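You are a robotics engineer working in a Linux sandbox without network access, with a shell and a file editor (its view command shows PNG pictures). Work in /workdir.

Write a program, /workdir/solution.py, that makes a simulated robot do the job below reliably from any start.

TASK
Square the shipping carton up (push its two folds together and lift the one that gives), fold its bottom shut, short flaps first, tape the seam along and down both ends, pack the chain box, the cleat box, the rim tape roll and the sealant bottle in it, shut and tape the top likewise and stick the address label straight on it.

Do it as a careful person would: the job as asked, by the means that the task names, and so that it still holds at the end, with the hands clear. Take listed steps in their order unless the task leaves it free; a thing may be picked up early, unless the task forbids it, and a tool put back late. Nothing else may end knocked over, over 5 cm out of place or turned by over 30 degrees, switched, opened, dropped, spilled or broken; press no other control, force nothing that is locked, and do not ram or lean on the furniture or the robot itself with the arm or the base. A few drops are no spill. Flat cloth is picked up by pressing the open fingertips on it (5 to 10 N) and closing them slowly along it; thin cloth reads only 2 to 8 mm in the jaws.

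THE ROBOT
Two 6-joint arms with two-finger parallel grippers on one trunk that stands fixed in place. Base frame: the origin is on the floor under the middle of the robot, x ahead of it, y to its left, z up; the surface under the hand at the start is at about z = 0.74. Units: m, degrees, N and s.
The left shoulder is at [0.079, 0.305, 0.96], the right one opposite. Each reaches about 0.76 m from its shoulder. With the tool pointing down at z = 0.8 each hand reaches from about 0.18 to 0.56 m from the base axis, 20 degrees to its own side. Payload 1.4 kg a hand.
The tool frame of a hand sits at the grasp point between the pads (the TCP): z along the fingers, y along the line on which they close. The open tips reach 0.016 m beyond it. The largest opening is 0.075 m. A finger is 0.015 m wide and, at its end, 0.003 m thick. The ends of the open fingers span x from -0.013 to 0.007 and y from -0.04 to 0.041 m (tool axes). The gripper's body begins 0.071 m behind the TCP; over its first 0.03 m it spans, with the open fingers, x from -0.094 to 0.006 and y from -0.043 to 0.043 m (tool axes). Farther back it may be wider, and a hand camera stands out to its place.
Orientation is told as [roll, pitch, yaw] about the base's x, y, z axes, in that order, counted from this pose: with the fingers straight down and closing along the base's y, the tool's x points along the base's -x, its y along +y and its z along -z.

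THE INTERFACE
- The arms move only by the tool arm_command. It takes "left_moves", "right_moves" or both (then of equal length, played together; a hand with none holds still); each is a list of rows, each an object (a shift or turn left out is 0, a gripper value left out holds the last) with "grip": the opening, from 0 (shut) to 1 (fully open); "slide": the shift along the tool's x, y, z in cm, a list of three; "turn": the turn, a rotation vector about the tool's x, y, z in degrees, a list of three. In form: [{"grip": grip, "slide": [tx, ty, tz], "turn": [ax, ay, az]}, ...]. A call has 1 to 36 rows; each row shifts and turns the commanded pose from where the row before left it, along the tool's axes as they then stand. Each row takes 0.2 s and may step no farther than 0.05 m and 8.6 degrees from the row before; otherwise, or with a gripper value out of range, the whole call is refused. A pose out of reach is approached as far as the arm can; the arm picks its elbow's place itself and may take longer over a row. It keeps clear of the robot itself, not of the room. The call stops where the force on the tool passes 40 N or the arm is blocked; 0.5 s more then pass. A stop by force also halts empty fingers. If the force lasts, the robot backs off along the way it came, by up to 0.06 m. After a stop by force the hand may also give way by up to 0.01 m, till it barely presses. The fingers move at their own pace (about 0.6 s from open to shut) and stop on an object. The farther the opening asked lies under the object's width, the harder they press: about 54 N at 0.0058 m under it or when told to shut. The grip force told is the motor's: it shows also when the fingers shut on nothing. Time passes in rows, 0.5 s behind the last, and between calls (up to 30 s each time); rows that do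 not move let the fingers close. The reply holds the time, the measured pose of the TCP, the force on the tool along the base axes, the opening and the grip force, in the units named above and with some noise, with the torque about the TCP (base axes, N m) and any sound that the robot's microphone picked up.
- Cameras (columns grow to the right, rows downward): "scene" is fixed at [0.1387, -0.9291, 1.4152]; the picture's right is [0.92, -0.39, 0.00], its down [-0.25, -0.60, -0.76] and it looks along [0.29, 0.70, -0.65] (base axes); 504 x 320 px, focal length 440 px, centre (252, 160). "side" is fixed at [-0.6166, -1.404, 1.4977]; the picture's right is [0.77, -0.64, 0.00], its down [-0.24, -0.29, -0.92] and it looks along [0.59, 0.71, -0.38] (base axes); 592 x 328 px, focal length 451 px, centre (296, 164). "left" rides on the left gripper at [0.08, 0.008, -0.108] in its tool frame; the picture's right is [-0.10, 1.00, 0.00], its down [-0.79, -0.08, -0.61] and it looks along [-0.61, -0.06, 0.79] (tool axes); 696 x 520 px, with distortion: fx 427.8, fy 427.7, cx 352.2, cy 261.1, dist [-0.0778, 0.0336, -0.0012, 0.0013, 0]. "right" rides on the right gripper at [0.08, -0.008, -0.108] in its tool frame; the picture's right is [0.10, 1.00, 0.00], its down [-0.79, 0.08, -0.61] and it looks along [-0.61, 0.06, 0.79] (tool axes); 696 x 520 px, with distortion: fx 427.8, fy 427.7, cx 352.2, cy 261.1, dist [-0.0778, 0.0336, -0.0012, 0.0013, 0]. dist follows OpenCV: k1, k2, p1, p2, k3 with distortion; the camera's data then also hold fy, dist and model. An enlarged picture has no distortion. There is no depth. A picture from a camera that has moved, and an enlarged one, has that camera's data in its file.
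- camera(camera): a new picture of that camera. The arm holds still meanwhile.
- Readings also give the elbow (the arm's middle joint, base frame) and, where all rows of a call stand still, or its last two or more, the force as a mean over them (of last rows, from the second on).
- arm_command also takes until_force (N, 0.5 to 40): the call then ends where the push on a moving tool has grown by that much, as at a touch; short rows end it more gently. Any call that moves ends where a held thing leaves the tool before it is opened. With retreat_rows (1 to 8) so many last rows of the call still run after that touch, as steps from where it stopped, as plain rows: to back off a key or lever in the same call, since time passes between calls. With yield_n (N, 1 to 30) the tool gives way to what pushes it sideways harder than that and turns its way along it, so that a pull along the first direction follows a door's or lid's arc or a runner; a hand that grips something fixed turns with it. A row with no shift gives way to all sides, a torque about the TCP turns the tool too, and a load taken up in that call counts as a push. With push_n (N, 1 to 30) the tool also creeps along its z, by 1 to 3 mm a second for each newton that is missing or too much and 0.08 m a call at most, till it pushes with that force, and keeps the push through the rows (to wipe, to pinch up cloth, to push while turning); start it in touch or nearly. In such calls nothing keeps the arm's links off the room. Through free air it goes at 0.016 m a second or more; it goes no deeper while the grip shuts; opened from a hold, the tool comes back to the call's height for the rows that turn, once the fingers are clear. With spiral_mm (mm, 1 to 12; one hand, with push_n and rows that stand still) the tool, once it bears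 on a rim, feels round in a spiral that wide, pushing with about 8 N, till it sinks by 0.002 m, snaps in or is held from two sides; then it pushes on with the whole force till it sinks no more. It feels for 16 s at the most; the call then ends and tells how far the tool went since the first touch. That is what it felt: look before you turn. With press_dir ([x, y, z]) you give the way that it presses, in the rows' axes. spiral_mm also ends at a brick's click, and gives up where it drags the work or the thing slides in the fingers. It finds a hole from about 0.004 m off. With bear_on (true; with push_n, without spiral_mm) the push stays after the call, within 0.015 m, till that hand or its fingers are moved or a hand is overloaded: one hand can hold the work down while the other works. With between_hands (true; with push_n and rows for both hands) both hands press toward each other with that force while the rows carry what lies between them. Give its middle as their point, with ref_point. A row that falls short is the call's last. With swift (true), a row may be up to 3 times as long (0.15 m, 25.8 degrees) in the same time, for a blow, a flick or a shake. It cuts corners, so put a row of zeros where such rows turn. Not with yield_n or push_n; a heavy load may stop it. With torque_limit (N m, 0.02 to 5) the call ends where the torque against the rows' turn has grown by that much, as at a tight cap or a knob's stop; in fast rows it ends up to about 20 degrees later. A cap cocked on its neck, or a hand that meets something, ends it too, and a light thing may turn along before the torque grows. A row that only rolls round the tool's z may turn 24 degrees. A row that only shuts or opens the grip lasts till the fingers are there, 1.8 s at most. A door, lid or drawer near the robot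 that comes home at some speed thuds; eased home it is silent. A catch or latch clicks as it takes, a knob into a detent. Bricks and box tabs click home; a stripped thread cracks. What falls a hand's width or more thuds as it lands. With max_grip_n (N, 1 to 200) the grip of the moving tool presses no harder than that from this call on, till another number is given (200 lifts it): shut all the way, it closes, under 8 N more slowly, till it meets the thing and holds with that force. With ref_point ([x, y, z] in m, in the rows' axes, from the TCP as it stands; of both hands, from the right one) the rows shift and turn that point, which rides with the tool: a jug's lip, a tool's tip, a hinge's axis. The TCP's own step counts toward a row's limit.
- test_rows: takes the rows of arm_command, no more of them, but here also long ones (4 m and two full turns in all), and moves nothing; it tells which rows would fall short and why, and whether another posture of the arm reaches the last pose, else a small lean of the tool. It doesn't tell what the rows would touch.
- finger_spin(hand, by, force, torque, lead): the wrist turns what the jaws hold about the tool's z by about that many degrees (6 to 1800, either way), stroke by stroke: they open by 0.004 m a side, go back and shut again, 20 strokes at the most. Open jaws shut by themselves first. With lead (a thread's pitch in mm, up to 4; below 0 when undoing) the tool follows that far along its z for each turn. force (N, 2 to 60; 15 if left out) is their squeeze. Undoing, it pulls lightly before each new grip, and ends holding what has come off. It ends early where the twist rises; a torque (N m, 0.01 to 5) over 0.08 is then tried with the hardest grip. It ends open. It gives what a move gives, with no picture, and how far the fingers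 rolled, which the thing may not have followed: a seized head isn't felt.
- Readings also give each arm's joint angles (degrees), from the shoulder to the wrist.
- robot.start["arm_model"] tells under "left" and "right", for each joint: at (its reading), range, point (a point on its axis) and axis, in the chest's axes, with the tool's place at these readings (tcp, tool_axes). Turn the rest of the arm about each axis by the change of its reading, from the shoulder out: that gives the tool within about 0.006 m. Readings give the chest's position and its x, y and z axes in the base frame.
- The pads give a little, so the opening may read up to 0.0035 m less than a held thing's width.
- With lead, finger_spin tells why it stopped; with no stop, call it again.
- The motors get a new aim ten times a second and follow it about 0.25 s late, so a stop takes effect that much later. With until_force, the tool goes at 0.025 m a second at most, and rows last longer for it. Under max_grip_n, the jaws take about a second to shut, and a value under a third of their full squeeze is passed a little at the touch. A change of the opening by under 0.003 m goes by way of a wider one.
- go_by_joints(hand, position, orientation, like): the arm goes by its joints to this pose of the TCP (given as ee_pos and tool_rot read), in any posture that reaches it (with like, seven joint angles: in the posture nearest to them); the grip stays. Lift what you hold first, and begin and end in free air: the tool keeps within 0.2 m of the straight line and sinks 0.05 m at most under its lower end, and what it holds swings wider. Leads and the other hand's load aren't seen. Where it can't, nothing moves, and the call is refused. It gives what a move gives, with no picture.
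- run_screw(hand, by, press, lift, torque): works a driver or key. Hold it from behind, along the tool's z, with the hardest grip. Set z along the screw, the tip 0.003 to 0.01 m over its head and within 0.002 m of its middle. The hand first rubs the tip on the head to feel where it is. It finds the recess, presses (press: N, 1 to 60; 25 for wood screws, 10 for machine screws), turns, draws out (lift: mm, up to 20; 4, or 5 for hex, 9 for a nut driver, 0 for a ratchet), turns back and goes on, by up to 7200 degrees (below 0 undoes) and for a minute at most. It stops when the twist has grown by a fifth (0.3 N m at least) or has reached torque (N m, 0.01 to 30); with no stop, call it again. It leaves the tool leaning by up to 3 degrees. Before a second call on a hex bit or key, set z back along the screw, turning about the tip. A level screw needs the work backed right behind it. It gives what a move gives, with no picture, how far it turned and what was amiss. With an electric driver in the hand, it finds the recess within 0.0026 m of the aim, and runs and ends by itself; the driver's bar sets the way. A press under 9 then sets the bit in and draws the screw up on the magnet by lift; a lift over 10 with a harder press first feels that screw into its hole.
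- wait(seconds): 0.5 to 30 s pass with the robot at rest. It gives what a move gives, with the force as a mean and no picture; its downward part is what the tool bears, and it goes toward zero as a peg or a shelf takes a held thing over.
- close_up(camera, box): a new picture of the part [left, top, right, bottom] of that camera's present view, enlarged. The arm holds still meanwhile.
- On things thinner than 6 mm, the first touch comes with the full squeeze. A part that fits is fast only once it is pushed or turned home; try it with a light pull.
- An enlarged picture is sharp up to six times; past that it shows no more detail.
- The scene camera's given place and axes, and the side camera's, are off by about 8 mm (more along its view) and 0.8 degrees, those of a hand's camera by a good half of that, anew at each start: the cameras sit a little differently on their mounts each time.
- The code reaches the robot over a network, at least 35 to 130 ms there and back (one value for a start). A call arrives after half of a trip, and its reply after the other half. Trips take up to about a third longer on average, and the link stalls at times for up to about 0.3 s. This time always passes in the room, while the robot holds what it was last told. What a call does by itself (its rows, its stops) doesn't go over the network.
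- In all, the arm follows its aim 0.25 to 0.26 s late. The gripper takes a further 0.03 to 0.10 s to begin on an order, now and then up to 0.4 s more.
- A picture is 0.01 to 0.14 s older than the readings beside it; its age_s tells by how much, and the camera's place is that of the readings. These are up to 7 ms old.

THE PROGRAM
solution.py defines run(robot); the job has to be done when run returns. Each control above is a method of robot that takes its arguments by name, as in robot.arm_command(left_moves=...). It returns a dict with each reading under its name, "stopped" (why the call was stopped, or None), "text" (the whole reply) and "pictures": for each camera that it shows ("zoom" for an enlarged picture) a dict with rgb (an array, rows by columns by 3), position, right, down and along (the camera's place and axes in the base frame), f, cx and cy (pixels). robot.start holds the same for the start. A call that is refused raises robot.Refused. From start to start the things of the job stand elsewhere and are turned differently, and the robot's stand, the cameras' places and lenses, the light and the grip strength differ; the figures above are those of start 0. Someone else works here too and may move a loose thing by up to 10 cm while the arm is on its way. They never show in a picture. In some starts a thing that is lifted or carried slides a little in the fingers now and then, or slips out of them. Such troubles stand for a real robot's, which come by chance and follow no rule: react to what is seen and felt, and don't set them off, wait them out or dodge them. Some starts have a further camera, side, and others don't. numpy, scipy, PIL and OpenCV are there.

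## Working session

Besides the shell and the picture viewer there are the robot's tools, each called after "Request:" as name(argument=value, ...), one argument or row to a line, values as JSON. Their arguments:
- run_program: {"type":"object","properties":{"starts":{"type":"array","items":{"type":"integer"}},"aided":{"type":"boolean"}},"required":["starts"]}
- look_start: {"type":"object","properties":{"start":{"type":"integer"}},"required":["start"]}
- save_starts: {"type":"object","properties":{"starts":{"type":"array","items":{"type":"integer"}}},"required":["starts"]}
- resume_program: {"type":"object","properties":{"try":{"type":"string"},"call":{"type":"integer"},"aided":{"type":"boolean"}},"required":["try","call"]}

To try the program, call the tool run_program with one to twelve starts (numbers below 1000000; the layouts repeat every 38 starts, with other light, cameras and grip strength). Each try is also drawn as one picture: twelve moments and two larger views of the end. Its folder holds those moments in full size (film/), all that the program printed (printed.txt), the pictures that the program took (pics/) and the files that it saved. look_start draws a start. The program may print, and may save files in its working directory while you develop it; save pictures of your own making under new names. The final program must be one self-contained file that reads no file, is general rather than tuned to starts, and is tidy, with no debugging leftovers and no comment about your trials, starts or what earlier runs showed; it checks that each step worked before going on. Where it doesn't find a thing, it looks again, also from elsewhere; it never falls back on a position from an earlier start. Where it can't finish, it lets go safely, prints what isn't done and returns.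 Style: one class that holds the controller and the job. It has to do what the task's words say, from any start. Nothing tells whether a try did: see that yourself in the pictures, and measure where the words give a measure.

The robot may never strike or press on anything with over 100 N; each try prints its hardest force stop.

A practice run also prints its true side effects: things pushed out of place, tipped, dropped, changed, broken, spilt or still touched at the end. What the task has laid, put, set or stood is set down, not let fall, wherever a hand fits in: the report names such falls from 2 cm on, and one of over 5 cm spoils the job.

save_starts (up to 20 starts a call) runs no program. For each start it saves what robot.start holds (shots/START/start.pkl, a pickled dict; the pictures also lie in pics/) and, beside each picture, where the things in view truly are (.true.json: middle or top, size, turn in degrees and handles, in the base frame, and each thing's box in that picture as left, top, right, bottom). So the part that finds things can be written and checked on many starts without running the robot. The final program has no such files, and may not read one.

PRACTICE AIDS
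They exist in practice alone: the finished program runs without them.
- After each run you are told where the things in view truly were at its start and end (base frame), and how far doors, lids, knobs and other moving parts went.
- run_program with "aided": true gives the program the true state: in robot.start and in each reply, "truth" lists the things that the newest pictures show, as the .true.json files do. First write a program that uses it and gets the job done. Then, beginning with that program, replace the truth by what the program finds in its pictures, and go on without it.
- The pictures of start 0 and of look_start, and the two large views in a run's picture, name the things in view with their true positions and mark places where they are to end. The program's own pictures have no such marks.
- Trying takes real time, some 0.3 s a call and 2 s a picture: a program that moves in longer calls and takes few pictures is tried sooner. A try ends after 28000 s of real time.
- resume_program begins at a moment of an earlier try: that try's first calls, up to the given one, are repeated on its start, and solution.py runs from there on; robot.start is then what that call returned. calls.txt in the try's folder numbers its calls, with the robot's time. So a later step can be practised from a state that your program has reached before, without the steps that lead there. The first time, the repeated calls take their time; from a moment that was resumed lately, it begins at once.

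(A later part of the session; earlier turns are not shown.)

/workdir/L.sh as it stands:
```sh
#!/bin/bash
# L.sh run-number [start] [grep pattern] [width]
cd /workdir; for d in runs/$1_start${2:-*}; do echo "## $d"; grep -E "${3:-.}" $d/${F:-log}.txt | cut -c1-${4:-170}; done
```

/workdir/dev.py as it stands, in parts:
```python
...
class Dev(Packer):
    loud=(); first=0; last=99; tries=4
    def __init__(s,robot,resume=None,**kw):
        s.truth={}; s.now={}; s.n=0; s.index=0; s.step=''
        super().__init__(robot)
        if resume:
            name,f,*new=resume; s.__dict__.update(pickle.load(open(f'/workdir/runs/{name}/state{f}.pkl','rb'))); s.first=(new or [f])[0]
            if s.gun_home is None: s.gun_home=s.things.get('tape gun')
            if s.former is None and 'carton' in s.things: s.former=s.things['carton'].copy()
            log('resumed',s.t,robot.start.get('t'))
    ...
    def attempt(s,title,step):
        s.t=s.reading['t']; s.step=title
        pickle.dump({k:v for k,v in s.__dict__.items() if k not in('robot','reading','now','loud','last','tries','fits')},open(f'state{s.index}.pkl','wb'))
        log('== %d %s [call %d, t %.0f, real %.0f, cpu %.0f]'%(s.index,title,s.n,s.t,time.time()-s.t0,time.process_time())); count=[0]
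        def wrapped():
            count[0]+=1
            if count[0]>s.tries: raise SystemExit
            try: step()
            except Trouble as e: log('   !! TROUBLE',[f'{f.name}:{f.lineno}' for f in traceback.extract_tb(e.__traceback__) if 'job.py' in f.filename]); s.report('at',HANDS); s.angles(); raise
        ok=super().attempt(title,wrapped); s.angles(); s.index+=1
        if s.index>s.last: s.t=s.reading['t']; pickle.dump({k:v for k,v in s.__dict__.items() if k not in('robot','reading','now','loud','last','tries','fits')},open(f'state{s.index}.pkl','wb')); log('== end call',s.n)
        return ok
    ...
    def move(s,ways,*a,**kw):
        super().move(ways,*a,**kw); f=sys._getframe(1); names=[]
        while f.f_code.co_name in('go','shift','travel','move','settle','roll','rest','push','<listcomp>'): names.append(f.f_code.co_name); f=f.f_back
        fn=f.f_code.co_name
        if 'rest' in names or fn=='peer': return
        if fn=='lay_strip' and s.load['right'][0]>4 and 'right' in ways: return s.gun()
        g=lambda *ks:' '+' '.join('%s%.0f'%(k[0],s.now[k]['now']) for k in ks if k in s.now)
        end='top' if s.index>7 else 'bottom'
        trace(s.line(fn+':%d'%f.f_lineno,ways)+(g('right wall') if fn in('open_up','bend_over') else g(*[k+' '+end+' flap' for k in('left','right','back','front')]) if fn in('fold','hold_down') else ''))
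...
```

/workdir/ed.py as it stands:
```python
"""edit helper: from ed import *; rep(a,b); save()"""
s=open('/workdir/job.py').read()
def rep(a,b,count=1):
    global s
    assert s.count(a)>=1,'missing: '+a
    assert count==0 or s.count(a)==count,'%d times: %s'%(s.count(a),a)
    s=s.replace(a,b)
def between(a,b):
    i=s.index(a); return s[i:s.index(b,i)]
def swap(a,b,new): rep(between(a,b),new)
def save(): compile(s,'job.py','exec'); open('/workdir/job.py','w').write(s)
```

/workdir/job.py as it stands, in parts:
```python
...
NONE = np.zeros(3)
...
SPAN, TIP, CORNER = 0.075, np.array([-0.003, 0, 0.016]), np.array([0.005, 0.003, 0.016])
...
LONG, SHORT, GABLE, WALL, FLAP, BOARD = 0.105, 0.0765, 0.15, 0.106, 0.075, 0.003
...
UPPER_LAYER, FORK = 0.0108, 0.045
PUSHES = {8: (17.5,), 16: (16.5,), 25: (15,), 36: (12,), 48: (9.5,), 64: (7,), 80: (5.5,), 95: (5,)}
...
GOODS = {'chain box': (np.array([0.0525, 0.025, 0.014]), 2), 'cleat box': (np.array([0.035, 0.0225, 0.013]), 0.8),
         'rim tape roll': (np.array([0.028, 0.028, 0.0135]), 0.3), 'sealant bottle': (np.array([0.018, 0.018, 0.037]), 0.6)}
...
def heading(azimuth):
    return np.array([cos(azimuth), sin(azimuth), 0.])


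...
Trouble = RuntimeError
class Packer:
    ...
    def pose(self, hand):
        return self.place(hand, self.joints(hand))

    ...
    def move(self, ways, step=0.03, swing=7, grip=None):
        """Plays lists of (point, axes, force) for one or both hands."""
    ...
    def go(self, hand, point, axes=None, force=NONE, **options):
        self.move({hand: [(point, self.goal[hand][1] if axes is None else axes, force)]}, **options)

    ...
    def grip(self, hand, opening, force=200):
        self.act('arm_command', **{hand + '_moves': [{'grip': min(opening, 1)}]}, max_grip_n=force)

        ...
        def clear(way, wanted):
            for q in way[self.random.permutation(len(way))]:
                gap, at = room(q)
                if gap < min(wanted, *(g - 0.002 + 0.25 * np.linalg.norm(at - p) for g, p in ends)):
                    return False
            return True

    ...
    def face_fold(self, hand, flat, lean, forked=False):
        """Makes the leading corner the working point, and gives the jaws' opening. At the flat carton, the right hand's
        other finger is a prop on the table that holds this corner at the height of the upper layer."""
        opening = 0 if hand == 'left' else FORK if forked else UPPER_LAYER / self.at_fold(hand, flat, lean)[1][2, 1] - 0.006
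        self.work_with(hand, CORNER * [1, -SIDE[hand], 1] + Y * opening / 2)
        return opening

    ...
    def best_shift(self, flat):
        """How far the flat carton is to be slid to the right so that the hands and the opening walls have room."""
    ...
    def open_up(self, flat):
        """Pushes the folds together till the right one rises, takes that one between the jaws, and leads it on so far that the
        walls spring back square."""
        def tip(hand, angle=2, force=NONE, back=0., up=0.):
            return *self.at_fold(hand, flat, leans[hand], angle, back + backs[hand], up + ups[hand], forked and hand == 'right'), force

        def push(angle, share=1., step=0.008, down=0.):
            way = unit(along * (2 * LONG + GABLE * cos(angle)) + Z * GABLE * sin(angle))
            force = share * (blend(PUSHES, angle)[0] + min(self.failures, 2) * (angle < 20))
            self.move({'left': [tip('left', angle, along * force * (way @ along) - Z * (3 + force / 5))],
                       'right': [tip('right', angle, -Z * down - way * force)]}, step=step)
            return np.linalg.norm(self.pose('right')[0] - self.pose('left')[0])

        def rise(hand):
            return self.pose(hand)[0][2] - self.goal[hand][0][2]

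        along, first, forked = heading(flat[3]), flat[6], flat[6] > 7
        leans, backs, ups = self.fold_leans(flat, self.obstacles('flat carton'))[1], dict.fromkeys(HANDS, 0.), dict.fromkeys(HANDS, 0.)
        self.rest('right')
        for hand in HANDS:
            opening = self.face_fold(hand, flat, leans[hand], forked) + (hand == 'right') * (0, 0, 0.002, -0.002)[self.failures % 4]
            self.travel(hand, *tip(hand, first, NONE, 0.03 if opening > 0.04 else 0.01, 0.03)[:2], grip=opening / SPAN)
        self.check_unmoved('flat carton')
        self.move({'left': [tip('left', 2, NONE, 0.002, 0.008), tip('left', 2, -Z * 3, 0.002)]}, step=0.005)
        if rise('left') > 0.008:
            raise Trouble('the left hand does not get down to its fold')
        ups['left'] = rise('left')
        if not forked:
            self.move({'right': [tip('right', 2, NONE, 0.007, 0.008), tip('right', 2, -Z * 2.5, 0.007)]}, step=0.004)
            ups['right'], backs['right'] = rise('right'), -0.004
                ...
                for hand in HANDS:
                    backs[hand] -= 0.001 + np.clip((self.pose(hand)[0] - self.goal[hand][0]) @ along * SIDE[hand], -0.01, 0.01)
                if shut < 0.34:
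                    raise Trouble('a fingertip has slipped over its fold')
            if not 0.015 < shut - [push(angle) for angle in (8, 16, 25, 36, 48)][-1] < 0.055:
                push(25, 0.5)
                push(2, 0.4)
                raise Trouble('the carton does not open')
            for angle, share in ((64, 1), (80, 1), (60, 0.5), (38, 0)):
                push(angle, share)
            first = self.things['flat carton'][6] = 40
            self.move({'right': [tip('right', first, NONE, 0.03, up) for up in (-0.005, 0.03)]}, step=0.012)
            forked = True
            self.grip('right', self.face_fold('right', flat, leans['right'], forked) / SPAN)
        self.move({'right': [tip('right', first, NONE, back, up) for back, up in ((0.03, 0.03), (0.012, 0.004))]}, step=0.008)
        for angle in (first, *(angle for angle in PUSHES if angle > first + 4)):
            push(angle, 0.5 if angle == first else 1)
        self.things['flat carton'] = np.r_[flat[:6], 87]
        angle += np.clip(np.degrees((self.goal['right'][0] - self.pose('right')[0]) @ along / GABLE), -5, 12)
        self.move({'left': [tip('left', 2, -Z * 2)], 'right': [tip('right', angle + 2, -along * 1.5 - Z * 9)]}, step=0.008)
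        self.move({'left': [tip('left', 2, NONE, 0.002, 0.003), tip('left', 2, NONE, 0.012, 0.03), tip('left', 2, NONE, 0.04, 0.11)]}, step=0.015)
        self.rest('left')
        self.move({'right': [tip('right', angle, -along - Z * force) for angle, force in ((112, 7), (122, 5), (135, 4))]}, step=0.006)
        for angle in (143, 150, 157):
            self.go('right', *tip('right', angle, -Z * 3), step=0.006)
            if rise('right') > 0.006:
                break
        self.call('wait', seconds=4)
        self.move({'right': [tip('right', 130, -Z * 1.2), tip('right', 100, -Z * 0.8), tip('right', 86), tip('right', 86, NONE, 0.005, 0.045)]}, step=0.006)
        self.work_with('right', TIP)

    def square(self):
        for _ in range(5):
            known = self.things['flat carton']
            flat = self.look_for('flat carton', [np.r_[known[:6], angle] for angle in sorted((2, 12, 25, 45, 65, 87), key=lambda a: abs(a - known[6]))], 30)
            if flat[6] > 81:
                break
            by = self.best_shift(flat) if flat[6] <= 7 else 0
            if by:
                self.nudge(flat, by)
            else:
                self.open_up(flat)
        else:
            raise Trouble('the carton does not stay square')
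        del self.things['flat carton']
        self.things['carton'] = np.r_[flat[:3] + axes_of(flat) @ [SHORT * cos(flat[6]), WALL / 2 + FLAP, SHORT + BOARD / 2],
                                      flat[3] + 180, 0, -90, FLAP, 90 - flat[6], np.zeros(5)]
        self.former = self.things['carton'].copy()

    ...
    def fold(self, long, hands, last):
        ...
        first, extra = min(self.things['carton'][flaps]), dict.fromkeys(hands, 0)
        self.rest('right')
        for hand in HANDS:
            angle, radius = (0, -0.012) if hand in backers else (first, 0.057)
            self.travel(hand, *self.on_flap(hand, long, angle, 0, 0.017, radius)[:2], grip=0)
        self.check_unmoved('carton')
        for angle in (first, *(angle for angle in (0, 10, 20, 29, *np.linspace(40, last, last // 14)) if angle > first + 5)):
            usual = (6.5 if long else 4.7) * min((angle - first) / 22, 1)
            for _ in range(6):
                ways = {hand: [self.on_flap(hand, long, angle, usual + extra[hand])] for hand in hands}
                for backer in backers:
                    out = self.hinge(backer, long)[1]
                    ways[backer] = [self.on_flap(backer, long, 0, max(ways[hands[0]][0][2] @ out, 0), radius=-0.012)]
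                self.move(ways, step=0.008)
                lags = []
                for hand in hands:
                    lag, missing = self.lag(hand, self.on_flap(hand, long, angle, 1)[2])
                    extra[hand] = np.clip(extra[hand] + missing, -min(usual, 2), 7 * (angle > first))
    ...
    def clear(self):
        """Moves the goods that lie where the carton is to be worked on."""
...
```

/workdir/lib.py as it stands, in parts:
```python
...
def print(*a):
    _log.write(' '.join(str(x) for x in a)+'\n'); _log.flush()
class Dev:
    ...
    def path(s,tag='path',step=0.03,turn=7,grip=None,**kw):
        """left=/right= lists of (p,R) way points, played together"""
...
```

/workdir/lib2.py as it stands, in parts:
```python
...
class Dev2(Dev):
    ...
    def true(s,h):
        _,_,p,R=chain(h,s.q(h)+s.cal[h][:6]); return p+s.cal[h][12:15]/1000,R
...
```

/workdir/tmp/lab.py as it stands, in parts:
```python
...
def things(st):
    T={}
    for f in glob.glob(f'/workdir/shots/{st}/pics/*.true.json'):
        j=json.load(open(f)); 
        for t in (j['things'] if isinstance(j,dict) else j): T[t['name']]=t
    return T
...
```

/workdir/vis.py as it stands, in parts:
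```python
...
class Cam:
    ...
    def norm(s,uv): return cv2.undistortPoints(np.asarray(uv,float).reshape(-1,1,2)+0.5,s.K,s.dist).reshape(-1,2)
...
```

```bash
cd /workdir && sed -n 1,135p job.py
```

```text
"""Erects a shipping carton, tapes its bottom, packs it, tapes its top and labels it."""
import contextlib
import functools
import itertools
import math
from types import SimpleNamespace

import cv2
import numpy as np
from scipy.ndimage import gaussian_filter1d
from scipy.spatial.distance import cdist
from scipy.spatial.transform import Rotation

X, Y, Z = np.eye(3)
HANDS = ('left', 'right')
SIDE = {'left': 1, 'right': -1}
NONE = np.zeros(3)

# Arm: link lengths, joint ranges, joint stiffness (N m per radian), how far the links bend, unread, for each degree that
# a motor gives, and how much each joint moves the hand.
UPPER, FORE, WRIST, PALM, ASIDE, CRANK = 0.264, 0.2521, 0.074, 0.1663, 0.044, 13.77
LOW = np.array([-148., -88, 2, -88, 2, -118])
HIGH = np.array([173., 118, 175, 88, 178, 118])
FLEX = np.array([0.14, 0.14, 0.14, 0.05, 0.07, 0.07])
STIFFNESS = np.array([80, 80, 80, 10, 10, 10]) / (1 + FLEX)
SWAY = np.array([1, 1, 0.8, 0.5, 0.4, 0.2])
TRAIL = 14.5
# Balls around the wrist's motor and the forearm: metres along the motor's axis, shares of the wrist and of the forearm, radius.
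ARM_BALLS = np.array([[0.04, 0, 0, 0.035], [0.068, 0, 0, 0.035], *([0, 1, share / 5, 0.045] for share in range(6))])
# The plate that carries the arms, and the mast on it: centre, axes, half sizes.
TRUNK = [(np.array([0.04, 0, 0.8]), np.eye(3), np.array([0.125, 0.45, 0.065])), (np.array([-0.05, 0, 1.3]), np.eye(3), np.array([0.04, 0.04, 0.5]))]
DOWN = np.diag([-1., 1, -1])
SPAN, TIP, CORNER = 0.075, np.array([-0.003, 0, 0.016]), np.array([0.005, 0.003, 0.016])

# Carton: half length and half width between the walls' middles, length of a short wall, wall height, flap length, thickness.
LONG, SHORT, GABLE, WALL, FLAP, BOARD = 0.105, 0.0765, 0.15, 0.106, 0.075, 0.003
TABLE, CELL, CARD_SPACING = 0.74, 0.005, 0.72
TABLE_TOP = np.array([0.6, 0, TABLE - 0.05]), np.eye(3), np.array([0.45, 1.5, 0.05])
SPOT, SEAM = np.array([0.41, -0.15, TABLE]), 135
HANDOVER = np.array([0.34, 0.05, TABLE])
FLAPS = (('left', False), ('right', False), ('left', True), ('right', True))

# Squaring: the height of the flat carton's upper layer, the jaws' opening for the risen fold, and the push by the walls' angle.
UPPER_LAYER, FORK = 0.0108, 0.045
PUSHES = {8: (17.5,), 16: (16.5,), 25: (15,), 36: (12,), 48: (9.5,), 64: (7,), 80: (5.5,), 95: (5,)}

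# How the hands lean (see tool, told from the seam) while they fold the flaps, by the flaps' angle.
SHORT_LEANS = {'left': {0: (-40, 0, 0), 100: (-48, 0, 0), 150: (-24, -2, 0)},
               'right': {0: (12, 33, 136), 100: (22, 18, 136), 135: (26, 16, 148), 150: (20, 15, 152)}}
LONG_LEANS = {'left': {0: (-46, -26, -26), 90: (-42, -22, -26)}, 'right': {0: (5, 48, 130), 90: (5, 47, 145)}}
PIVOT_LEANS = {'left': (-50, 0, -45), 'right': (24, 42, 0)}

# Standing up: share of the way and of the turn, lift, tilt of the carton, pitch of the hand.
STANDING_UP = ((0, 0, 0, 0, 30), (0.05, 0, 0, 15, 33), (0.25, 0.1, 0.01, 30, 42), (0.6, 0.5, 0.015, 42, 53),
               (1, 1, 0.012, 52, 63), (1, 1, 0, 62, 68), (1, 1, 0, 78, 74), (1, 1, 0, 90, 80))
# Laying down: the fingertips' place across the seam, their height, their squeeze and their distance from the walls.
LAYING_DOWN = ((-0.04, 0.118, 0), (-0.04, 0.118, 6), (-0.03, 0.17, 6), (-0.015, 0.2, 6), (0.015, 0.195, 6), (0.03, 0.116, 6),
               (0.03, 0.118, 0), (0.03, 0.13, 0, 0.03))

# Goods: half sizes and weight.
GOODS = {'chain box': (np.array([0.0525, 0.025, 0.014]), 2), 'cleat box': (np.array([0.035, 0.0225, 0.013]), 0.8),
         'rim tape roll': (np.array([0.028, 0.028, 0.0135]), 0.3), 'sealant bottle': (np.array([0.018, 0.018, 0.037]), 0.6)}
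ROUND = ('rim tape roll', 'sealant bottle')
# How they go in: the fingertips' place along and across the seam and their height, the hand's turn and lean there, the style
# of the grasp (see hold) and the width in the jaws. The roll lies on the chain box, and the bottle is held by its cap.
PACKING = {'chain box': ((-0.043, 0.012, 0.035), (181, 21, -12), (21, 0, 0, 0), 0.05),
           'cleat box': ((0.074, 0.018, 0.046), (-17, 25, 4), (-3, 0, 0.02, 0), 0.045),
           'rim tape roll': ((-0.006, 0.012, 0.066), (182, 2, -2), (2, 0, 0.002, 0), 0.056),
           'sealant bottle': ((-0.005, -0.05, 0.066), (100, 9, -4), (9, 0, 0.002, 0.022), 0.02)}
# Styles of taking them and of setting them down upright: when they are upright, tipped over lengthwise, or on their side.
STYLES = ([((lean, sideways), (lean, 0, 0, 0.001)) for lean in (0, -15, 15, -30) for sideways in (0, -15, 15, -30, 30)],
          [((-45, 0), (45, 0, 0, -0.005)), ((38, 0), (-52, 0, 0, 0.002))],
          [((lean, 0), (lean, sideways, 0, 0.03)) for lean in (0, -15, 15) for sideways in (-50, 50)])

# Tape gun, in its own axes (x from the handle to the roller, z up as it lies): where it is held, its roller and its bulk.
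GUN_GRASP, ROLLER, ROLLER_RADIUS = np.array([-0.07, -0.017, 0]), np.array([0.1415, -0.051, 0]), 0.012
GUN_HOLD = Rotation.from_euler('xy', [180, -25], degrees=True).as_matrix()
SKIP = [0.007, 0.009, 0.007, 0.008]
GUN_STYLES = ((0, 25), (180, -35), (0, 10), (180, -45), (0, -10), (0, -30))
GUN_BALLS = np.array([[-0.14, -0.017, 0, 0.02], [-0.11, -0.017, 0, 0.02], [-0.04, -0.017, 0, 0.02], [0.036, 0.009, 0, 0.058],
                      [0.1, -0.025, 0, 0.03], [0.1415, -0.051, -0.016, 0.015], [0.1415, -0.051, 0.016, 0.015]])

# Label: the fingertips' distance from its middle and their height, as they peel it off and as they lay it on.
PEELING = ((0.082, 0.005), (0.057, 0), (0.042, 0), (0.045, 0.01), (0.052, 0.04), (0.062, 0.09))
LAYING = ((0.011, 0.09), (0.011, 0.07), (0.024, 0.055), (0.034, 0.035), (0.039, 0.011))

# Colours: hue angle and its leeway, and half of the usual strength, in the plane of log(red / green) and log(blue / green).
COLOURS = {'brown': (-55, 20, 0.26), 'yellow': (-79, 12, 0.7), 'red': (-3, 25, 0.55), 'blue': (140, 28, 0.4), 'green': (-150, 30, 0.35)}
# How far a camera's model may be off: joints (degrees), mount (mm and degrees) and the arm's base (mm).
ARM_DOUBT = np.array([0.6, 0.5, 0.5, 2.7, 1.6, 3, 0.8, 0.4, 1.2, 0.3, 0.3, 0.3, 11, 4, 4])
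FIXED_DOUBT = np.array([0, 0, 0, 0, 0, 0, 10, 10, 10, 0.7, 0.7, 0.7, 0, 0, 0])


def unit(v):
    return np.asarray(v, float) / math.hypot(*v)


def sin(degrees):
    return math.sin(math.radians(degrees))


def cos(degrees):
    return math.cos(math.radians(degrees))


def heading(azimuth):
    return np.array([cos(azimuth), sin(azimuth), 0.])


def azimuth(v):
    return math.degrees(math.atan2(v[1], v[0]))


def wrap(angle, period=360):
    return (angle + period / 2) % period - period / 2


def cross(a, b):
    return np.array([a[1] * b[2] - a[2] * b[1], a[2] * b[0] - a[0] * b[2], a[0] * b[1] - a[1] * b[0]])


def spin(vector):
    """Rotation matrix for a rotation vector in degrees."""
    return cv2.Rodrigues(np.radians(np.asarray(vector, float)))[0]


def turn(axis, degrees):
    return spin(unit(axis) * degrees)


def turn_between(a, b):
    """Rotation vector, in degrees and in the axes of a, that takes frame a to frame b."""
    return Rotation.from_matrix(a.T @ b).as_rotvec(degrees=True)
```

```bash
cd /workdir && awk '/def open_up/,/def square/' tmp/job_068.py; ./L.sh 068 '*' 'Trying to sq|== 3' 130
```

```text
    def open_up(self, flat):
        """Pushes the folds together till the right one rises, and bends it on so far that it springs back square."""
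        def tip(hand, angle=2, force=NONE, back=0., up=0.):
            return *self.at_fold(hand, flat, leans[hand], angle, back + backs[hand], up + ups[hand]), force

        def push(angle, force, step=0.008):
            way = unit(along * (2 * LONG + GABLE * cos(angle)) + Z * GABLE * sin(angle))
            self.move({'left': [tip('left', angle, along * force * (way @ along) - Z * (3 + force / 5))],
                       'right': [tip('right', angle, lift - way * force)]}, step=step)
            return np.linalg.norm(self.pose('right')[0] - self.pose('left')[0])

        def rise(hand):
            return self.pose(hand)[0][2] - self.goal[hand][0][2]

        along, first, hardest = heading(flat[3]), flat[6], min(17.5 + self.failures, 20)
        leans, backs, ups = self.fold_leans(flat, self.obstacles('flat carton'))[1], dict.fromkeys(HANDS, 0.), dict.fromkeys(HANDS, 0.)
        for hand in HANDS:
            self.work_with(hand, CORNER * [1, -SIDE[hand], 1])
            self.travel(hand, *tip(hand, first, NONE, 0.01, 0.03)[:2], grip=0)
        self.check_unmoved('flat carton')
        self.move({'left': [tip('left', 2, NONE, 0.002, 0.008), tip('left', 2, -Z * 3, 0.002)]}, step=0.005)
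        if rise('left') > 0.008:
            raise Trouble('the left hand does not get down to its fold')
        ups['left'] = rise('left')
        if first < 10:
            lowest = 0.006 * abs(tip('right')[1][2, 1]) - 0.009
            self.move({'right': [tip('right', 2, NONE, 0.01, 0.003), tip('right', 2, -Z * 2.5, 0.01, lowest)]}, step=0.005)
            ups['right'] = rise('right')
        ups['right'] += self.random.uniform(-0.0015, 0.0015) * bool(self.failures)
        self.go('right', *tip('right', first, NONE, 0.005))
        self.settle('right', 0.001)
        lift, backs['right'] = self.goal['right'][2] * Z, -0.004
        forces = {8: hardest, 16: hardest - 1, 25: 15, 36: 12, 48: 9.5, 64: 7, 80: 5.5, 95: 5}
        for share in (0, 0.1, 0.3, 0.6, 1):
            shut = push(first, share * np.interp(first, list(forces), list(forces.values())), 0.002)
            for hand in HANDS:
                backs[hand] -= 0.001 + np.clip((self.pose(hand)[0] - self.goal[hand][0]) @ along * SIDE[hand], -0.01, 0.01)
            if first < 10 and shut < 0.34:
                raise Trouble('a fingertip has slipped over its fold')
        for angle in (angle for angle in forces if angle > first):
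            span = push(angle, forces[angle])
            if angle == 48 and first < 10 and not shut - 0.055 < span < shut - 0.015:
                for lower in (25, 2):
                    push(lower, 8)
                raise Trouble('the carton does not open')
        self.things['flat carton'] = np.r_[flat[:6], 87]
        angle += np.clip(np.degrees((self.goal['right'][0] - self.pose('right')[0]) @ along / GABLE), -5, 12)
        ups['right'] += np.clip(self.pose('right')[0][2] - tip('right', angle)[0][2], -0.005, 0.005)
        self.move({'left': [tip('left', 2, -Z * 2)], 'right': [tip('right', angle + 2, -along * 1.5 - Z * 9)]}, step=0.008)
        self.move({'left': [tip('left', 2, NONE, 0.002, 0.003), tip('left', 2, NONE, 0.012, 0.03), tip('left', 2, NONE, 0.04, 0.11)]}, step=0.015)
        self.rest('left')
        self.move({'right': [tip('right', angle, -along - Z * force) for angle, force in ((112, 7), (122, 5), (135, 4))]}, step=0.006)
        for angle in (143, 150, 157):
            self.go('right', *tip('right', angle, -along - Z * 3), step=0.006)
            if rise('right') > 0.006:
                break
        self.call('wait', seconds=4)
        self.move({'right': [tip('right', 130, -Z * 1.2), tip('right', 100, -Z * 0.8)]}, step=0.006)
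        self.go('right', *tip('right', 95, NONE, 0, 0.04))
        self.work_with('right', TIP)

    def square(self):
## runs/068_start15
Trying to square the carton up: the arms stopped: out of reach
Trying to square the carton up: the arms stopped: out of reach
Trying to square the carton up: the arms stopped: out of reach
## runs/068_start16
Trying to square the carton up: the carton does not open
Trying to square the carton up: a fingertip has slipped over its fold
== 3 stand it on its head [call 278, t 580, real 583, cpu 57]
## runs/068_start23
Trying to square the carton up: the arms stopped: stopped in row 7 (left hand): the force on the tool passed its limit at 40 N (th
Trying to square the carton up: a fingertip has slipped over its fold
== 3 stand it on its head [call 220, t 477, real 474, cpu 52]
## runs/068_start24
Trying to square the carton up: the arms stopped: stopped in row 7 (left hand): the force on the tool passed its limit at 40 N (th
Trying to square the carton up: the carton does not open
== 3 stand it on its head [call 274, t 558, real 538, cpu 59]
## runs/068_start28
== 3 stand it on its head [call 224, t 498, real 496, cpu 56]
## runs/068_start29
Trying to square the carton up: the arms stopped: stopped in row 7 (left hand): the force on the tool passed its limit at 40 N (th
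== 3 stand it on its head [call 259, t 537, real 556, cpu 52]
## runs/068_start31
== 3 stand it on its head [call 141, t 330, real 375, cpu 46]
## runs/068_start4
Trying to square the carton up: a fingertip has slipped over its fold
== 3 stand it on its head [call 258, t 527, real 536, cpu 57]
```

```bash
cd /workdir && for s in 16 23 24 28 29 31 4; do echo "## $s"; grep open_up runs/068_start$s/trace.txt | awk '{n=split($2,a,":"); printf "%s:%s ", substr(a[2],3), $NF}'; echo; done; echo; grep open_up runs/068_start31/trace.txt | cut -c1-170 | tail -17
```

```text
## 16
56:-1] 56:r2 58:r2 64:r2 67:r2 68:r2 68:r2 68:r2 72:r2 72:r2 72:r2 72:r2 72:r2 78:r2 78:r2 78:r2 78:r2 78:r2 81:r2 81:r2 :'open_up:1082'] 56:r2 56:r2 58:r2 64:r2 67:r2 68:r2 68:r2 68:r2 72:r2 72:r2 72:r2 72:r2 :'open_up:1076'] 56:2] 56:r2 58:r2 64:r2 67:r2 68:r2 68:r2 68:r2 72:r2 72:r2 72:r2 72:r2 72:r3 78:r5 78:r14 78:r25 78:r46 78:r57 78:r72 78:r87 78:r101 86:r105 87:r108 89:r135 91:r135 95:r101 96:r92 
## 23
56:-2] 56:r2 :'command:503'] 56:r2 56:r2 58:r2 64:r2 67:r2 68:r2 72:r2 72:r2 72:r2 :'open_up:1076'] 56:-2] 56:r2 58:r2 64:r2 67:r2 68:r2 68:r2 68:r2 72:r2 72:r2 72:r2 72:r2 72:r2 78:r7 78:r14 78:r24 78:r43 78:r57 78:r72 78:r87 78:r100 86:r101 87:r101 89:r135 91:r135 95:r100 96:r92 
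## 24
56:2] 56:r2 :'command:503'] 56:r2 56:r2 58:r2 64:r2 67:r2 68:r2 72:r2 72:r2 72:r2 72:r2 72:r2 78:r2 78:r2 78:r2 78:r2 78:r2 81:r2 81:r2 :'open_up:1082'] 56:0] 56:r2 58:r2 64:r2 67:r2 68:r2 68:r2 68:r2 72:r2 72:r2 72:r2 72:r2 72:r2 78:r7 78:r16 78:r26 78:r44 78:r57 78:r71 78:r87 78:r100 86:r101 87:r104 89:r135 91:r135 95:r98 96:r92 
## 28
56:0] 56:r2 58:r2 64:r2 67:r2 68:r2 72:r2 72:r2 72:r2 72:r3 72:r3 78:r9 78:r16 78:r27 78:r44 78:r57 78:r72 78:r87 78:r102 86:r106 87:r106 89:r135 91:r135 95:r101 96:r92 
## 29
56:r2 56:r2 :'command:503'] 56:r2 56:r2 58:r2 64:r2 67:r2 68:r2 68:r2 68:r2 72:r2 72:r2 72:r2 72:r2 72:r3 78:r7 78:r14 78:r25 78:r42 78:r55 78:r71 78:r86 78:r102 86:r107 87:r108 89:r130 91:r117 91:r110 91:r104 95:r80 96:r80 56:0] 56:r80 58:r80 67:r80 68:r80 72:r80 72:r80 72:r80 72:r85 72:r95 78:r115 86:r114 87:r105 89:r135 91:r135 95:r92 96:r92 
## 31
56:r2 56:r2 58:r2 64:r2 67:r2 68:r2 68:r2 68:r2 72:r2 72:r2 72:r2 72:r2 72:r2 78:r6 78:r14 78:r22 78:r42 78:r55 78:r70 78:r86 78:r100 86:r105 87:r104 89:r135 91:r135 95:r98 96:r91 
## 4
56:r2 56:r2 58:r2 64:r2 67:r2 68:r2 68:r2 68:r2 72:r2 72:r2 72:r2 :'open_up:1076'] 56:-2] 56:r2 58:r2 64:r2 67:r2 68:r2 68:r2 68:r2 72:r2 72:r2 72:r2 72:r3 72:r4 78:r8 78:r18 78:r28 78:r45 78:r57 78:r72 78:r87 78:r101 86:r103 87:r107 89:r135 91:r135 95:r101 96:r92 

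   [114] open_up:1072 |l [369 -65 742] e[-8 1 0] a1 F[1 -7 -6] |r [382 -424 749] e[-1 0 2] a1 F[0 6 -1] r2
   [115] open_up:1072 |l [369 -64 742] e[-9 2 -1] a1 F[1 -12 -7] |r [383 -425 751] e[0 -2 3] a1 F[0 11 -1] r2
   [116] open_up:1072 |l [369 -63 741] e[-8 2 -1] a1 F[1 -18 -8] |r [385 -425 752] e[1 -1 4] a1 F[0 18 -1] r2
   [117] open_up:1078 |l [369 -63 741] e[-8 1 -1] a1 F[1 -18 -7] |r [384 -424 762] e[1 -1 -2] a1 F[-1 17 -1] r6
   [118] open_up:1078 |l [369 -63 741] e[-8 1 -1] a1 F[1 -17 -7] |r [384 -421 782] e[1 -3 -2] a2 F[-1 17 -1] r14
   [119] open_up:1078 |l [369 -63 741] e[-8 1 -1] a1 F[1 -15 -7] |r [383 -414 804] e[0 -4 -3] a2 F[0 15 -2] r22
   [120] open_up:1078 |l [369 -64 741] e[-8 0 -1] a1 F[1 -12 -6] |r [383 -386 846] e[0 9 15] a4 F[1 12 -6] r42
   [121] open_up:1078 |l [369 -65 742] e[-8 0 0] a1 F[1 -9 -5] |r [381 -359 867] e[-1 15 13] a5 F[0 8 -6] r55
   [122] open_up:1078 |l [369 -65 742] e[-8 0 0] a1 F[1 -6 -5] |r [381 -325 884] e[-1 15 6] a4 F[0 4 -5] r70
   [123] open_up:1078 |l [369 -65 742] e[-8 -1 0] a1 F[1 -5 -5] |r [379 -287 891] e[-2 14 1] a3 F[0 2 -3] r86
   [124] open_up:1078 |l [369 -65 742] e[-8 -1 0] a1 F[1 -4 -4] |r [373 -249 891] e[-7 12 -1] a3 F[0 2 -2] r100
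   [125] open_up:1086 |l [371 -64 742] e[-6 1 0] a1 F[1 0 -3] |r [376 -238 890] e[-5 6 0] a2 F[1 1 -9] r105
   [126] open_up:1087 |l [373 -23 851] e[-4 2 -1] a0 F[0 0 0] r104
   [129] open_up:1089 |r [374 -168 851] e[-5 0 2] a1 F[2 2 -7] r135
   [130] open_up:1091 |r [385 -155 854] e[6 -1 20] a2 F[5 5 -14] r135
   [132] open_up:1095 |r [378 -247 887] e[-2 1 -4] a1 F[-1 0 2] r98
   [133] open_up:1096 |r [381 -261 932] e[0 0 -1] a1 F[0 0 1] r91
```

```bash
cd /workdir && for s in 16 23 24 28 29 31 4 15; do echo "## $s"; grep -E 'open_up:120[38]' runs/069_start$s/trace.txt | head -7 | sed 's/.*|r//' | tail -4; grep -E 'open_up:1210' runs/069_start$s/trace.txt | head -1 | sed 's/.*|r//'; done
```

```text
## 16
 [526 -354 842] e[2 4 4] a1 F[-3 11 -4] w12 r38
 [519 -325 868] e[0 13 7] a3 F[-2 7 -4] w12 r54
 [506 -287 889] e[-4 17 5] a4 F[-2 3 -4] w12 r71
 [493 -251 897] e[-7 15 0] a4 F[-1 2 -3] w12 r86
 [531 -380 871] e[1 1 -5] a1 F[0 -1 1] w12 r31
## 23
 [457 -308 838] e[2 4 6] a1 F[0 11 -4] w13 r39
 [458 -279 865] e[3 12 9] a3 F[-1 7 -4] w13 r54
 [457 -242 885] e[2 14 6] a4 F[-1 3 -3] w13 r71
 [455 -205 894] e[-1 12 2] a3 F[-1 2 -2] w13 r85
 [452 -332 868] e[-2 3 -3] a1 F[-1 -1 1] w13 r30
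## 24
 [384 -423 846] e[0 12 13] a5 F[2 11 -6] w7 r44
 [386 -397 868] e[-1 17 12] a5 F[1 7 -5] w7 r57
 [388 -365 883] e[-3 14 4] a4 F[0 4 -4] w7 r71
 [390 -330 891] e[-5 10 -1] a3 F[1 3 -3] w7 r85
 [382 -459 869] e[0 -1 -3] a0 F[0 0 0] w7 r30
## 28
 [537 -402 840] e[-3 5 7] a2 F[2 12 -5] w13 r40
 [540 -373 866] e[0 13 10] a3 F[0 7 -5] w13 r56
 [538 -335 886] e[-2 16 6] a4 F[0 4 -4] w13 r72
 [536 -299 894] e[-5 13 1] a3 F[0 3 -3] w14 r86
 [537 -431 869] e[-3 -1 -3] a1 F[0 0 0] w14 r31
## 29
 [541 -336 847] e[1 6 9] a2 F[-2 11 -4] w10 r39
 [534 -307 873] e[-2 15 11] a4 F[-2 7 -5] w10 r56
 [522 -271 892] e[-4 18 7] a5 F[-2 3 -4] w11 r72
 [509 -235 899] e[-7 16 1] a4 F[0 2 -3] w11 r87
 [545 -363 871] e[-2 3 -5] a0 F[-1 -1 1] w10 r32
## 31
 [382 -384 848] e[-1 13 13] a4 F[0 10 -5] w9 r43
 [379 -354 871] e[-3 21 13] a6 F[-1 5 -4] w9 r58
 [373 -324 885] e[-9 16 3] a4 F[0 3 -3] w9 r71
 [370 -290 891] e[-11 11 -3] a3 F[1 3 -2] w9 r85
 [382 -418 873] e[-1 2 0] a1 F[0 0 0] w9 r30
## 4
 [435 -473 844] e[0 9 7] a3 F[1 11 -4] w10 r42
 [438 -444 870] e[2 17 9] a4 F[0 6 -5] w10 r57
 [439 -411 887] e[-1 16 3] a4 F[0 4 -3] w10 r72
 [437 -371 895] e[-7 17 -2] a4 F[0 2 -2] w10 r87
 [430 -503 872] e[-2 3 -4] a0 F[-1 0 1] w10 r31
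## 15
 [545 -326 844] e[-1 3 4] a1 F[-5 10 -4] w12 r38
 [532 -298 871] e[-5 12 7] a4 F[-3 6 -4] w12 r54
 [512 -261 892] e[-8 19 5] a5 F[-2 3 -3] w12 r72
 [490 -231 899] e[-11 14 -1] a5 F[-1 2 -3] w12 r87
 [556 -348 874] e[-1 2 -5] a1 F[0 -1 1] w12 r32
```

```bash
cd /workdir && cat > e1.py <<'EOF'
from ed import *
rep('''            for angle, share in ((64, 1), (80, 1), (60, 0.5), (38, 0)):
                push(angle, share)
            first = self.things['flat carton'][6] = 40
            self.move({'right': [tip('right', first, NONE, 0.03, up) for up in (-0.005, 0.03)]}, step=0.012)
            forked = True
            self.grip('right', self.face_fold('right', flat, leans['right'], forked) / SPAN)
        self.move({'right': [tip('right', first, NONE, back, up) for back, up in ((0.03, 0.03), (0.012, 0.004))]}, step=0.008)
        for angle in (first, *(angle for angle in PUSHES if angle > first + 4)):
            push(angle, 0.5 if angle == first else 1)
        self.things['flat carton'] = np.r_[flat[:6], 87]
        angle += np.clip(np.degrees((self.goal['right'][0] - self.pose('right')[0]) @ along / GABLE), -5, 12)
''','''            first = 48
        else:
            self.go('right', *tip('right', first, NONE, 0.01, -0.005), step=0.008)
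            ups['right'] = -0.004
            for share in (0.3, 0.6):
                push(first, share, 0.003)
            ups['right'] = 0
        for angle in (angle for angle in PUSHES if angle > first + 4):
            push(angle)
        self.things['flat carton'] = np.r_[flat[:6], 87]
        angle += np.clip(np.degrees((self.goal['right'][0] - self.pose('right')[0]) @ along / GABLE), -5, 12)
        ups['right'] += np.clip(self.pose('right')[0][2] - tip('right', angle)[0][2], -0.005, 0.005)
''')
rep('''        """Pushes the folds together till the right one rises, takes that one between the jaws, and leads it on so far that the
        walls spring back square."""''','''        """Pushes the folds together till the right one rises, and leads it on so far that the walls spring back square.
        A fold that has risen before is caught between the fingertips."""''')
rep("0.03 if opening > 0.04 else 0.01, 0.03)[:2]","0.01, 0.03)[:2]")
rep("UPPER_LAYER, FORK = 0.0108, 0.045","UPPER_LAYER, FORK = 0.0108, 0.016")
rep("along, first, forked = heading(flat[3]), flat[6], flat[6] > 7","along, first, forked = heading(flat[3]), min(flat[6], 85), flat[6] > 7")
rep("""            self.go('right', *tip('right', angle, -Z * 3), step=0.006)""","""            self.go('right', *tip('right', angle, -along - Z * 3), step=0.006)""")
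rep("""        self.move({'right': [tip('right', 130, -Z * 1.2), tip('right', 100, -Z * 0.8), tip('right', 86), tip('right', 86, NONE, 0.005, 0.045)]}, step=0.006)
""","""        self.move({'right': [tip('right', 130, -Z * 1.2), tip('right', 100, -Z * 0.8), tip('right', 92, NONE, 0, 0.04)]}, step=0.006)
""")
save()
EOF
python3 e1.py; sed -n '/def clear(self)/,/def gun_grasp/p' job.py; sed -n '/def back_off/,$p' job.py
```

```text
    def clear(self):
        """Moves the goods that lie where the carton is to be worked on."""
        def zones(name):
            reach = 0.03 + 2 * GOODS[name][0][2] + abs(by) / 2
            return [(SPOT, turn(Z, SEAM), np.array([0.185, 0.15, 0.3])),
                    (flat[:3] + heading(flat[3]) * (GABLE + by) / 2, axes_of(flat), np.array([0.18 + reach, 0.135, 0.3]))]

        flat = self.things['flat carton']
        by = self.best_shift(flat)
        for _ in range(2 * len(GOODS)):
            names = [name for name in GOODS if box_gaps(goods_balls(name, self.things[name]), stack(zones(name))).min() < 0]
            if not names:
                return
            name = max(names, key=lambda name: self.any_grasps(name)[0][0].worth)
            start = self.look_for(name)
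            self.set_aside(name, zones(name), lambda pose: 30 * min(np.linalg.norm(pose[:2] - HANDOVER[:2]), 0.12)
                           - 10 * np.linalg.norm(pose[:2] - start[:2]))
        raise Trouble('the table cannot be cleared')

    def pack(self, name):
        """Brings one of the goods to where the right hand can take it, and puts it into the carton."""
        (along, across, height), (turned, *lean), _, _ = PACKING[name]
        if name in self.things:
            self.ready()
            self.look_for(name)
        for _ in range(5):
            if name not in self.things:
                return
            grasp = self.packing_grasp(name, self.things[name], self.obstacles(name))
            if grasp.worth < -1 or self.things[name][4:].any():
                self.set_aside(name, [], lambda pose: -10 * np.linalg.norm(pose[:2] - HANDOVER[:2]))
                continue
            top, seam = self.carton
            self.take(grasp)
            self.put('right', np.r_[top[:2], TABLE + height] + heading(seam) * along + heading(seam - 90) * across,
                     tool(seam + turned, *lean, 0), 0.22 - height + extents(name, grasp.lying)[2], 0.012 + 0.006 * self.failures)
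            self.find_lost()
        raise Trouble(f'the {name} does not get into the carton')

    # ---- the tape gun ----

    def gun_grasp(self, pose, side=0, lean=25, twist=0):
    def back_off(self, hand):
        """Opens the jaws if they pinch something, and draws the hand back and up; out of the carton, straight up."""
        point, axes, _ = self.goal[hand]
        ways = [Z * 0.05]
        if hand not in self.held:
            self.unload(hand)
            ways.insert(0, -axes[:, 2] * 0.04)
            if self.reading[hand + '_grasp_force'] > 3 and self.opening(hand) > 0.001:
                self.grip(hand, self.opening(hand) / SPAN + 0.2)
        if 'carton' in self.things and (np.abs((point - self.carton[0]) @ turn(Z, self.carton[1]))[:2] < [LONG, SHORT]).all():
            ways = [Z * 0.03] * int((self.carton[0][2] + FLAP + 0.07 - point[2]) / 0.03)
        for by in ways:
            if self.margin(hand, [(self.goal[hand][0] + by, axes)]) > 2:
                with contextlib.suppress(Trouble):
                    self.shift(hand, by, step=0.015)

    def let_go(self):
        """Eases off, puts back what the hands hold and takes them away."""
        with contextlib.suppress(Trouble):
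            self.move({hand: [self.pose(hand)] for hand in HANDS}, step=0.01)
        for hand in HANDS:
            self.back_off(hand)
        for hand in sorted(HANDS, key=lambda hand: hand in self.held):
            if hand in self.held:
                self.put_back(hand)
            self.rest(hand)

    def steps(self):
        short, long = functools.partial(self.ready, 2), functools.partial(self.ready, 4)
        return [('look over the table', self.survey), ('make room', self.clear), ('square the carton up', self.square),
                ('stand it on its head', self.ready), ('fold the short bottom flaps', short), ('fold the long bottom flaps', long),
                ('tape the bottom', self.tape), ('turn the carton over', self.turn_over),
                *((f'pack the {name}', functools.partial(self.pack, name)) for name in GOODS),
                ('fold the short top flaps', short), ('fold the long top flaps', long), ('tape the top', self.tape),
                ('stick the label on', self.label)]

    def attempt(self, title, step):
        """Tries a step a few times, clearing up after each failure; tells whether it is done."""
        for self.failures in range(6):
            try:
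                if self.failures:
                    self.let_go()
                    self.find_lost()
                step()
                return True
            except Trouble as trouble:
                print(f'Trying to {title}: {trouble}')
        return False

    def run(self):
        steps = self.steps()
        while steps and self.attempt(*steps[0]):
            steps.pop(0)
        for _ in range(3):
            with contextlib.suppress(Trouble):
                self.let_go()
                break
        self.undone += [title for title, _ in steps]
        print('Not done: ' + ', '.join(self.undone) if self.undone else 'The carton is packed, taped and labelled.')


def run(robot):
    Packer(robot).run()
```

```bash
cd /workdir && ./L.sh 069 '*' 'TROUBLE|Trying|MISSED|Error|LET_GO|resync|^== [123]|take|put' 150 | awk '/^## /{p=1} /== 2/{print; p=0} p' | cut -c1-130
```

```text
## runs/069_start15
== 1 make room [call 39, t 106, real 171, cpu 32]
   take left chain box [456, 91, 754] open 68 worth 6.0
   !! TROUBLE ['clear:1463', 'set_aside:1443', 'take:661', 'glance:1005']
Trying to make room: the chain box is not where it was
   take left chain box [405, 125, 754] open 68 worth 6.0
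   put left chain box [420, 140, 755]
   take left sealant bottle [421, 11, 777] open 54 worth 6.0
   put left sealant bottle [420, 220, 778]
== 2 square the carton up [call 100, t 225, real 276, cpu 44]
## runs/069_start16
== 1 make room [call 38, t 115, real 201, cpu 35]
   take left cleat box [415, -8, 753] open 63 worth 6.0
   put left cleat box [455, 80, 754]
   take left rim tape roll [337, -65, 754] open 74 worth 6.0
   put left rim tape roll [535, 180, 755]
   take right sealant bottle [500, -22, 777] open 54 worth 5.6
   put right sealant bottle [355, 120, 778]
== 2 square the carton up [call 115, t 266, real 311, cpu 47]
## runs/069_start23
== 1 make room [call 41, t 122, real 212, cpu 35]
   take left sealant bottle [288, -49, 777] open 54 worth 6.0
   put left sealant bottle [395, 160, 778]
   take left rim tape roll [539, 16, 754] open 74 worth 5.2
   put left rim tape roll [275, 220, 755]
== 2 square the carton up [call 84, t 208, real 278, cpu 43]
## runs/069_start24
== 1 make room [call 38, t 109, real 203, cpu 35]
   take left cleat box [416, 7, 753] open 63 worth 6.0
   put left cleat box [455, 180, 754]
   take left rim tape roll [320, 11, 754] open 74 worth 6.0
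   put left rim tape roll [275, 60, 755]
   take left sealant bottle [264, -70, 777] open 54 worth 6.0
   put left sealant bottle [275, 260, 778]
== 2 square the carton up [call 104, t 227, real 293, cpu 48]
## runs/069_start28
== 1 make room [call 40, t 108, real 197, cpu 33]
   take right cleat box [413, -97, 753] open 63 worth 6.0
   put right cleat box [330, -340, 754]
   take right sealant bottle [356, -173, 777] open 54 worth 6.0
   put right sealant bottle [330, 160, 778]
   take right rim tape roll [567, -71, 754] open 74 worth 5.2
   put right rim tape roll [330, 260, 755]
   take left chain box [395, 49, 754] open 68 worth 5.6
   put left chain box [370, 380, 755]
== 2 square the carton up [call 152, t 342, real 361, cpu 52]
## runs/069_start29
== 1 make room [call 38, t 108, real 204, cpu 34]
   take left sealant bottle [470, -25, 777] open 54 worth 6.0
   put left sealant bottle [430, 120, 778]
   take left cleat box [520, 49, 753] open 63 worth 5.6
   put left cleat box [570, 100, 754]
== 2 square the carton up [call 87, t 203, real 271, cpu 40]
## runs/069_start31
== 1 make room [call 38, t 112, real 195, cpu 34]
   take left sealant bottle [454, -9, 777] open 54 worth 6.0
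   put left sealant bottle [280, 160, 778]
   take left cleat box [359, -2, 753] open 63 worth 6.0
   put left cleat box [280, 40, 754]
== 2 square the carton up [call 89, t 210, real 270, cpu 40]
## runs/069_start4
== 1 make room [call 38, t 102, real 196, cpu 34]
   take left chain box [423, 86, 754] open 68 worth 6.0
   put left chain box [440, 120, 755]
   take left sealant bottle [290, -59, 777] open 54 worth 6.0
   put left sealant bottle [280, 180, 778]
   take right cleat box [454, -71, 753] open 63 worth 5.2
   put right cleat box [280, -300, 754]
== 2 square the carton up [call 114, t 243, real 294, cpu 45]
```

```bash
cd /workdir && cat > e1.py <<'EOF'
from ed import *
rep('''        """Moves the goods that lie where the carton is to be worked on."""
        def zones(name):
            reach = 0.03 + 2 * GOODS[name][0][2] + abs(by) / 2''','''        """Moves the goods that lie where the carton is to be worked on, and tells how far the carton is to be slid first."""
        def zones(name):
            reach = 0.03 + 2.3 * GOODS[name][0][2] + abs(by) / 2''')
rep('''        by = self.best_shift(flat)
        for _ in range(2 * len(GOODS)):''','''        by = self.best_shift(flat) if flat[6] <= 7 else 0
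        for _ in range(2 * len(GOODS)):''')
rep('''            if not names:
                return
''','''            if not names:
                return by
''')
rep('''            by = self.best_shift(flat) if flat[6] <= 7 else 0
            if by:''','''            by = self.clear()
            if by:''')
rep("        for _ in range(5):\n            known = self.things['flat carton']","        for _ in range(6):\n            known = self.things['flat carton']")
save()
import re
s=open('dev.py').read()
s=s.replace("""        if 'rest' in names or fn=='peer': return
""","""        if 'rest' in names or fn=='peer': return
        if s.spoil and s.spoil(s,fn,f): s.spoil=None; raise Trouble('spoilt on purpose')
""").replace("loud=(); first=0;","spoil=None; loud=(); first=0;").replace("'last','tries','fits')","'last','tries','fits','spoil')")
s+='''
def layout(robot):
    import json,glob
    c=[t for t in robot.start['truth'] if t['name']=='shipping carton'][0]['centre']
    def d(n):
        t=[t for t in json.load(open(f'/workdir/shots/{n}/pics/000_scene.true.json')) if t['name']=='shipping carton'][0]
        return np.linalg.norm(np.array(t['centre'])-c)
    return min(range(38),key=d)
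'''
open('dev.py','w').write(s)
EOF
python3 e1.py; ls shots/0/pics; head -c 400 shots/0/pics/000_scene.true.json; grep -n "def bounds" -A22 job.py
```

```text
000_left.json
000_left.png
000_left.true.json
000_right.json
000_right.png
000_right.true.json
000_scene.json
000_scene.png
000_scene.true.json
000_side.json
000_side.png
000_side.true.json
{"time_s": 0.0, "things": [{"name": "shipping carton", "centre": [0.452, -0.319, 0.742], "size": [0.21, 0.106, 0.004], "yaw": -104.0, "tilt": 0, "foot_top_z": [0.74, 0.743]}, {"name": "chain box", "centre": [0.338, 0.083, 0.754], "size": [0.105, 0.05, 0.028], "yaw": 1.0, "tilt": 0, "foot_top_z": [0.74, 0.768], "box": [151, 95, 173, 117]}, {"name": "shipping carton inside", "top": [0.406, -0.308, 0321:def bounds(name, pose):
322-    """Boxes (centre, axes, half sizes) that enclose a thing's parts."""
323-    boxes = []
324-    if name == 'carton':
325-        top = pose[6] + WALL
326-        for angle, out, width in zip(pose[9:], (X * LONG, -X * LONG, -Y * SHORT, Y * SHORT), (SHORT, SHORT, LONG, LONG)):
327-            along = Z * cos(angle) - unit(out) * sin(angle)
328-            boxes += [(out + Z * top / 2, frame(Z, out), np.array([BOARD, width, top / 2])),
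329-                      (out + Z * top + along * FLAP / 2, frame(along, unit(out) + Z), np.array([BOARD, width, FLAP / 2]))]
330-    elif name == 'tape gun':
331-        boxes = [(np.array([0.036, 0.01, 0]), turn(Z, angle), np.array([0.055, 0.023, 0.028])) for angle in range(0, 180, 45)]
332-        boxes += [(np.array([x, y, 0]), np.eye(3), np.array(half)) for x, y, *half in ((-0.08, -0.017, 0.075, 0.011, 0.018), (0.11, -0.03, 0.045, 0.035, 0.029))]
333-    else:
334-        parts = sum(SHAPES[name][1](*pose[6:]), [])
335-        boxes = [((part.max(0) + part.min(0)) / 2, np.eye(3), np.ptp(part, axis=0) / 2)
336-                 for part in (parts if len(parts) < 4 else [np.vstack(parts)])]
337-    axes = axes_of(pose)
338-    return [(pose[:3] + axes @ centre, axes @ own, half) for centre, own, half in boxes]
339-
340-
341-def stack(boxes):
342-    return [np.array(part) for part in zip(*boxes)]
343-
```

```bash
cd /workdir && sed -i "s#json.load(open(f'/workdir/shots/{n}/pics/000_scene.true.json')) if#json.load(open(f'/workdir/shots/{n}/pics/000_scene.true.json'))['things'] if#" dev.py && cat > solution.py <<'EOF'
import sys; sys.path.insert(0,'/workdir')
from dev import *
def run(robot):
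    n=layout(robot); at={0:80,12:64,26:95}.get(n)
    Dev(robot,tries=3,spoil=at and (lambda s,fn,f:fn=='open_up' and f.f_lineno>0 and f.f_locals.get('angle')==at)).run()
EOF
timeout 500 ./py tmp/dry.py 2 14 26 2>&1 | tail -30 | cut -c1-170; ./py -c "
import pickle,dev,types
print([dev.layout(types.SimpleNamespace(start=pickle.load(open(f'runs/069_start{n}/start.pkl','rb')))) for n in (16,4,29)])"
```

```text
14 11s cpu 292s sim lch(0.47,0.16) lse(0.29,0.14) nudge-0.09 lch(0.35,0.30) lcl(0.37,0.20) lse(0.29,0.22) nudge-0.09 | 
26 4s cpu 177s sim lri(0.49,0.18) nudge-0.03 | stcu:l-sealant@1190 -2; stcu:l-sealant@1198 -5; stcu:rtrail -16; stcu:ltrail -14; stcu:l-sealant@1203 -5; stcu:l-sealant@12
[16, 4, 29]
```

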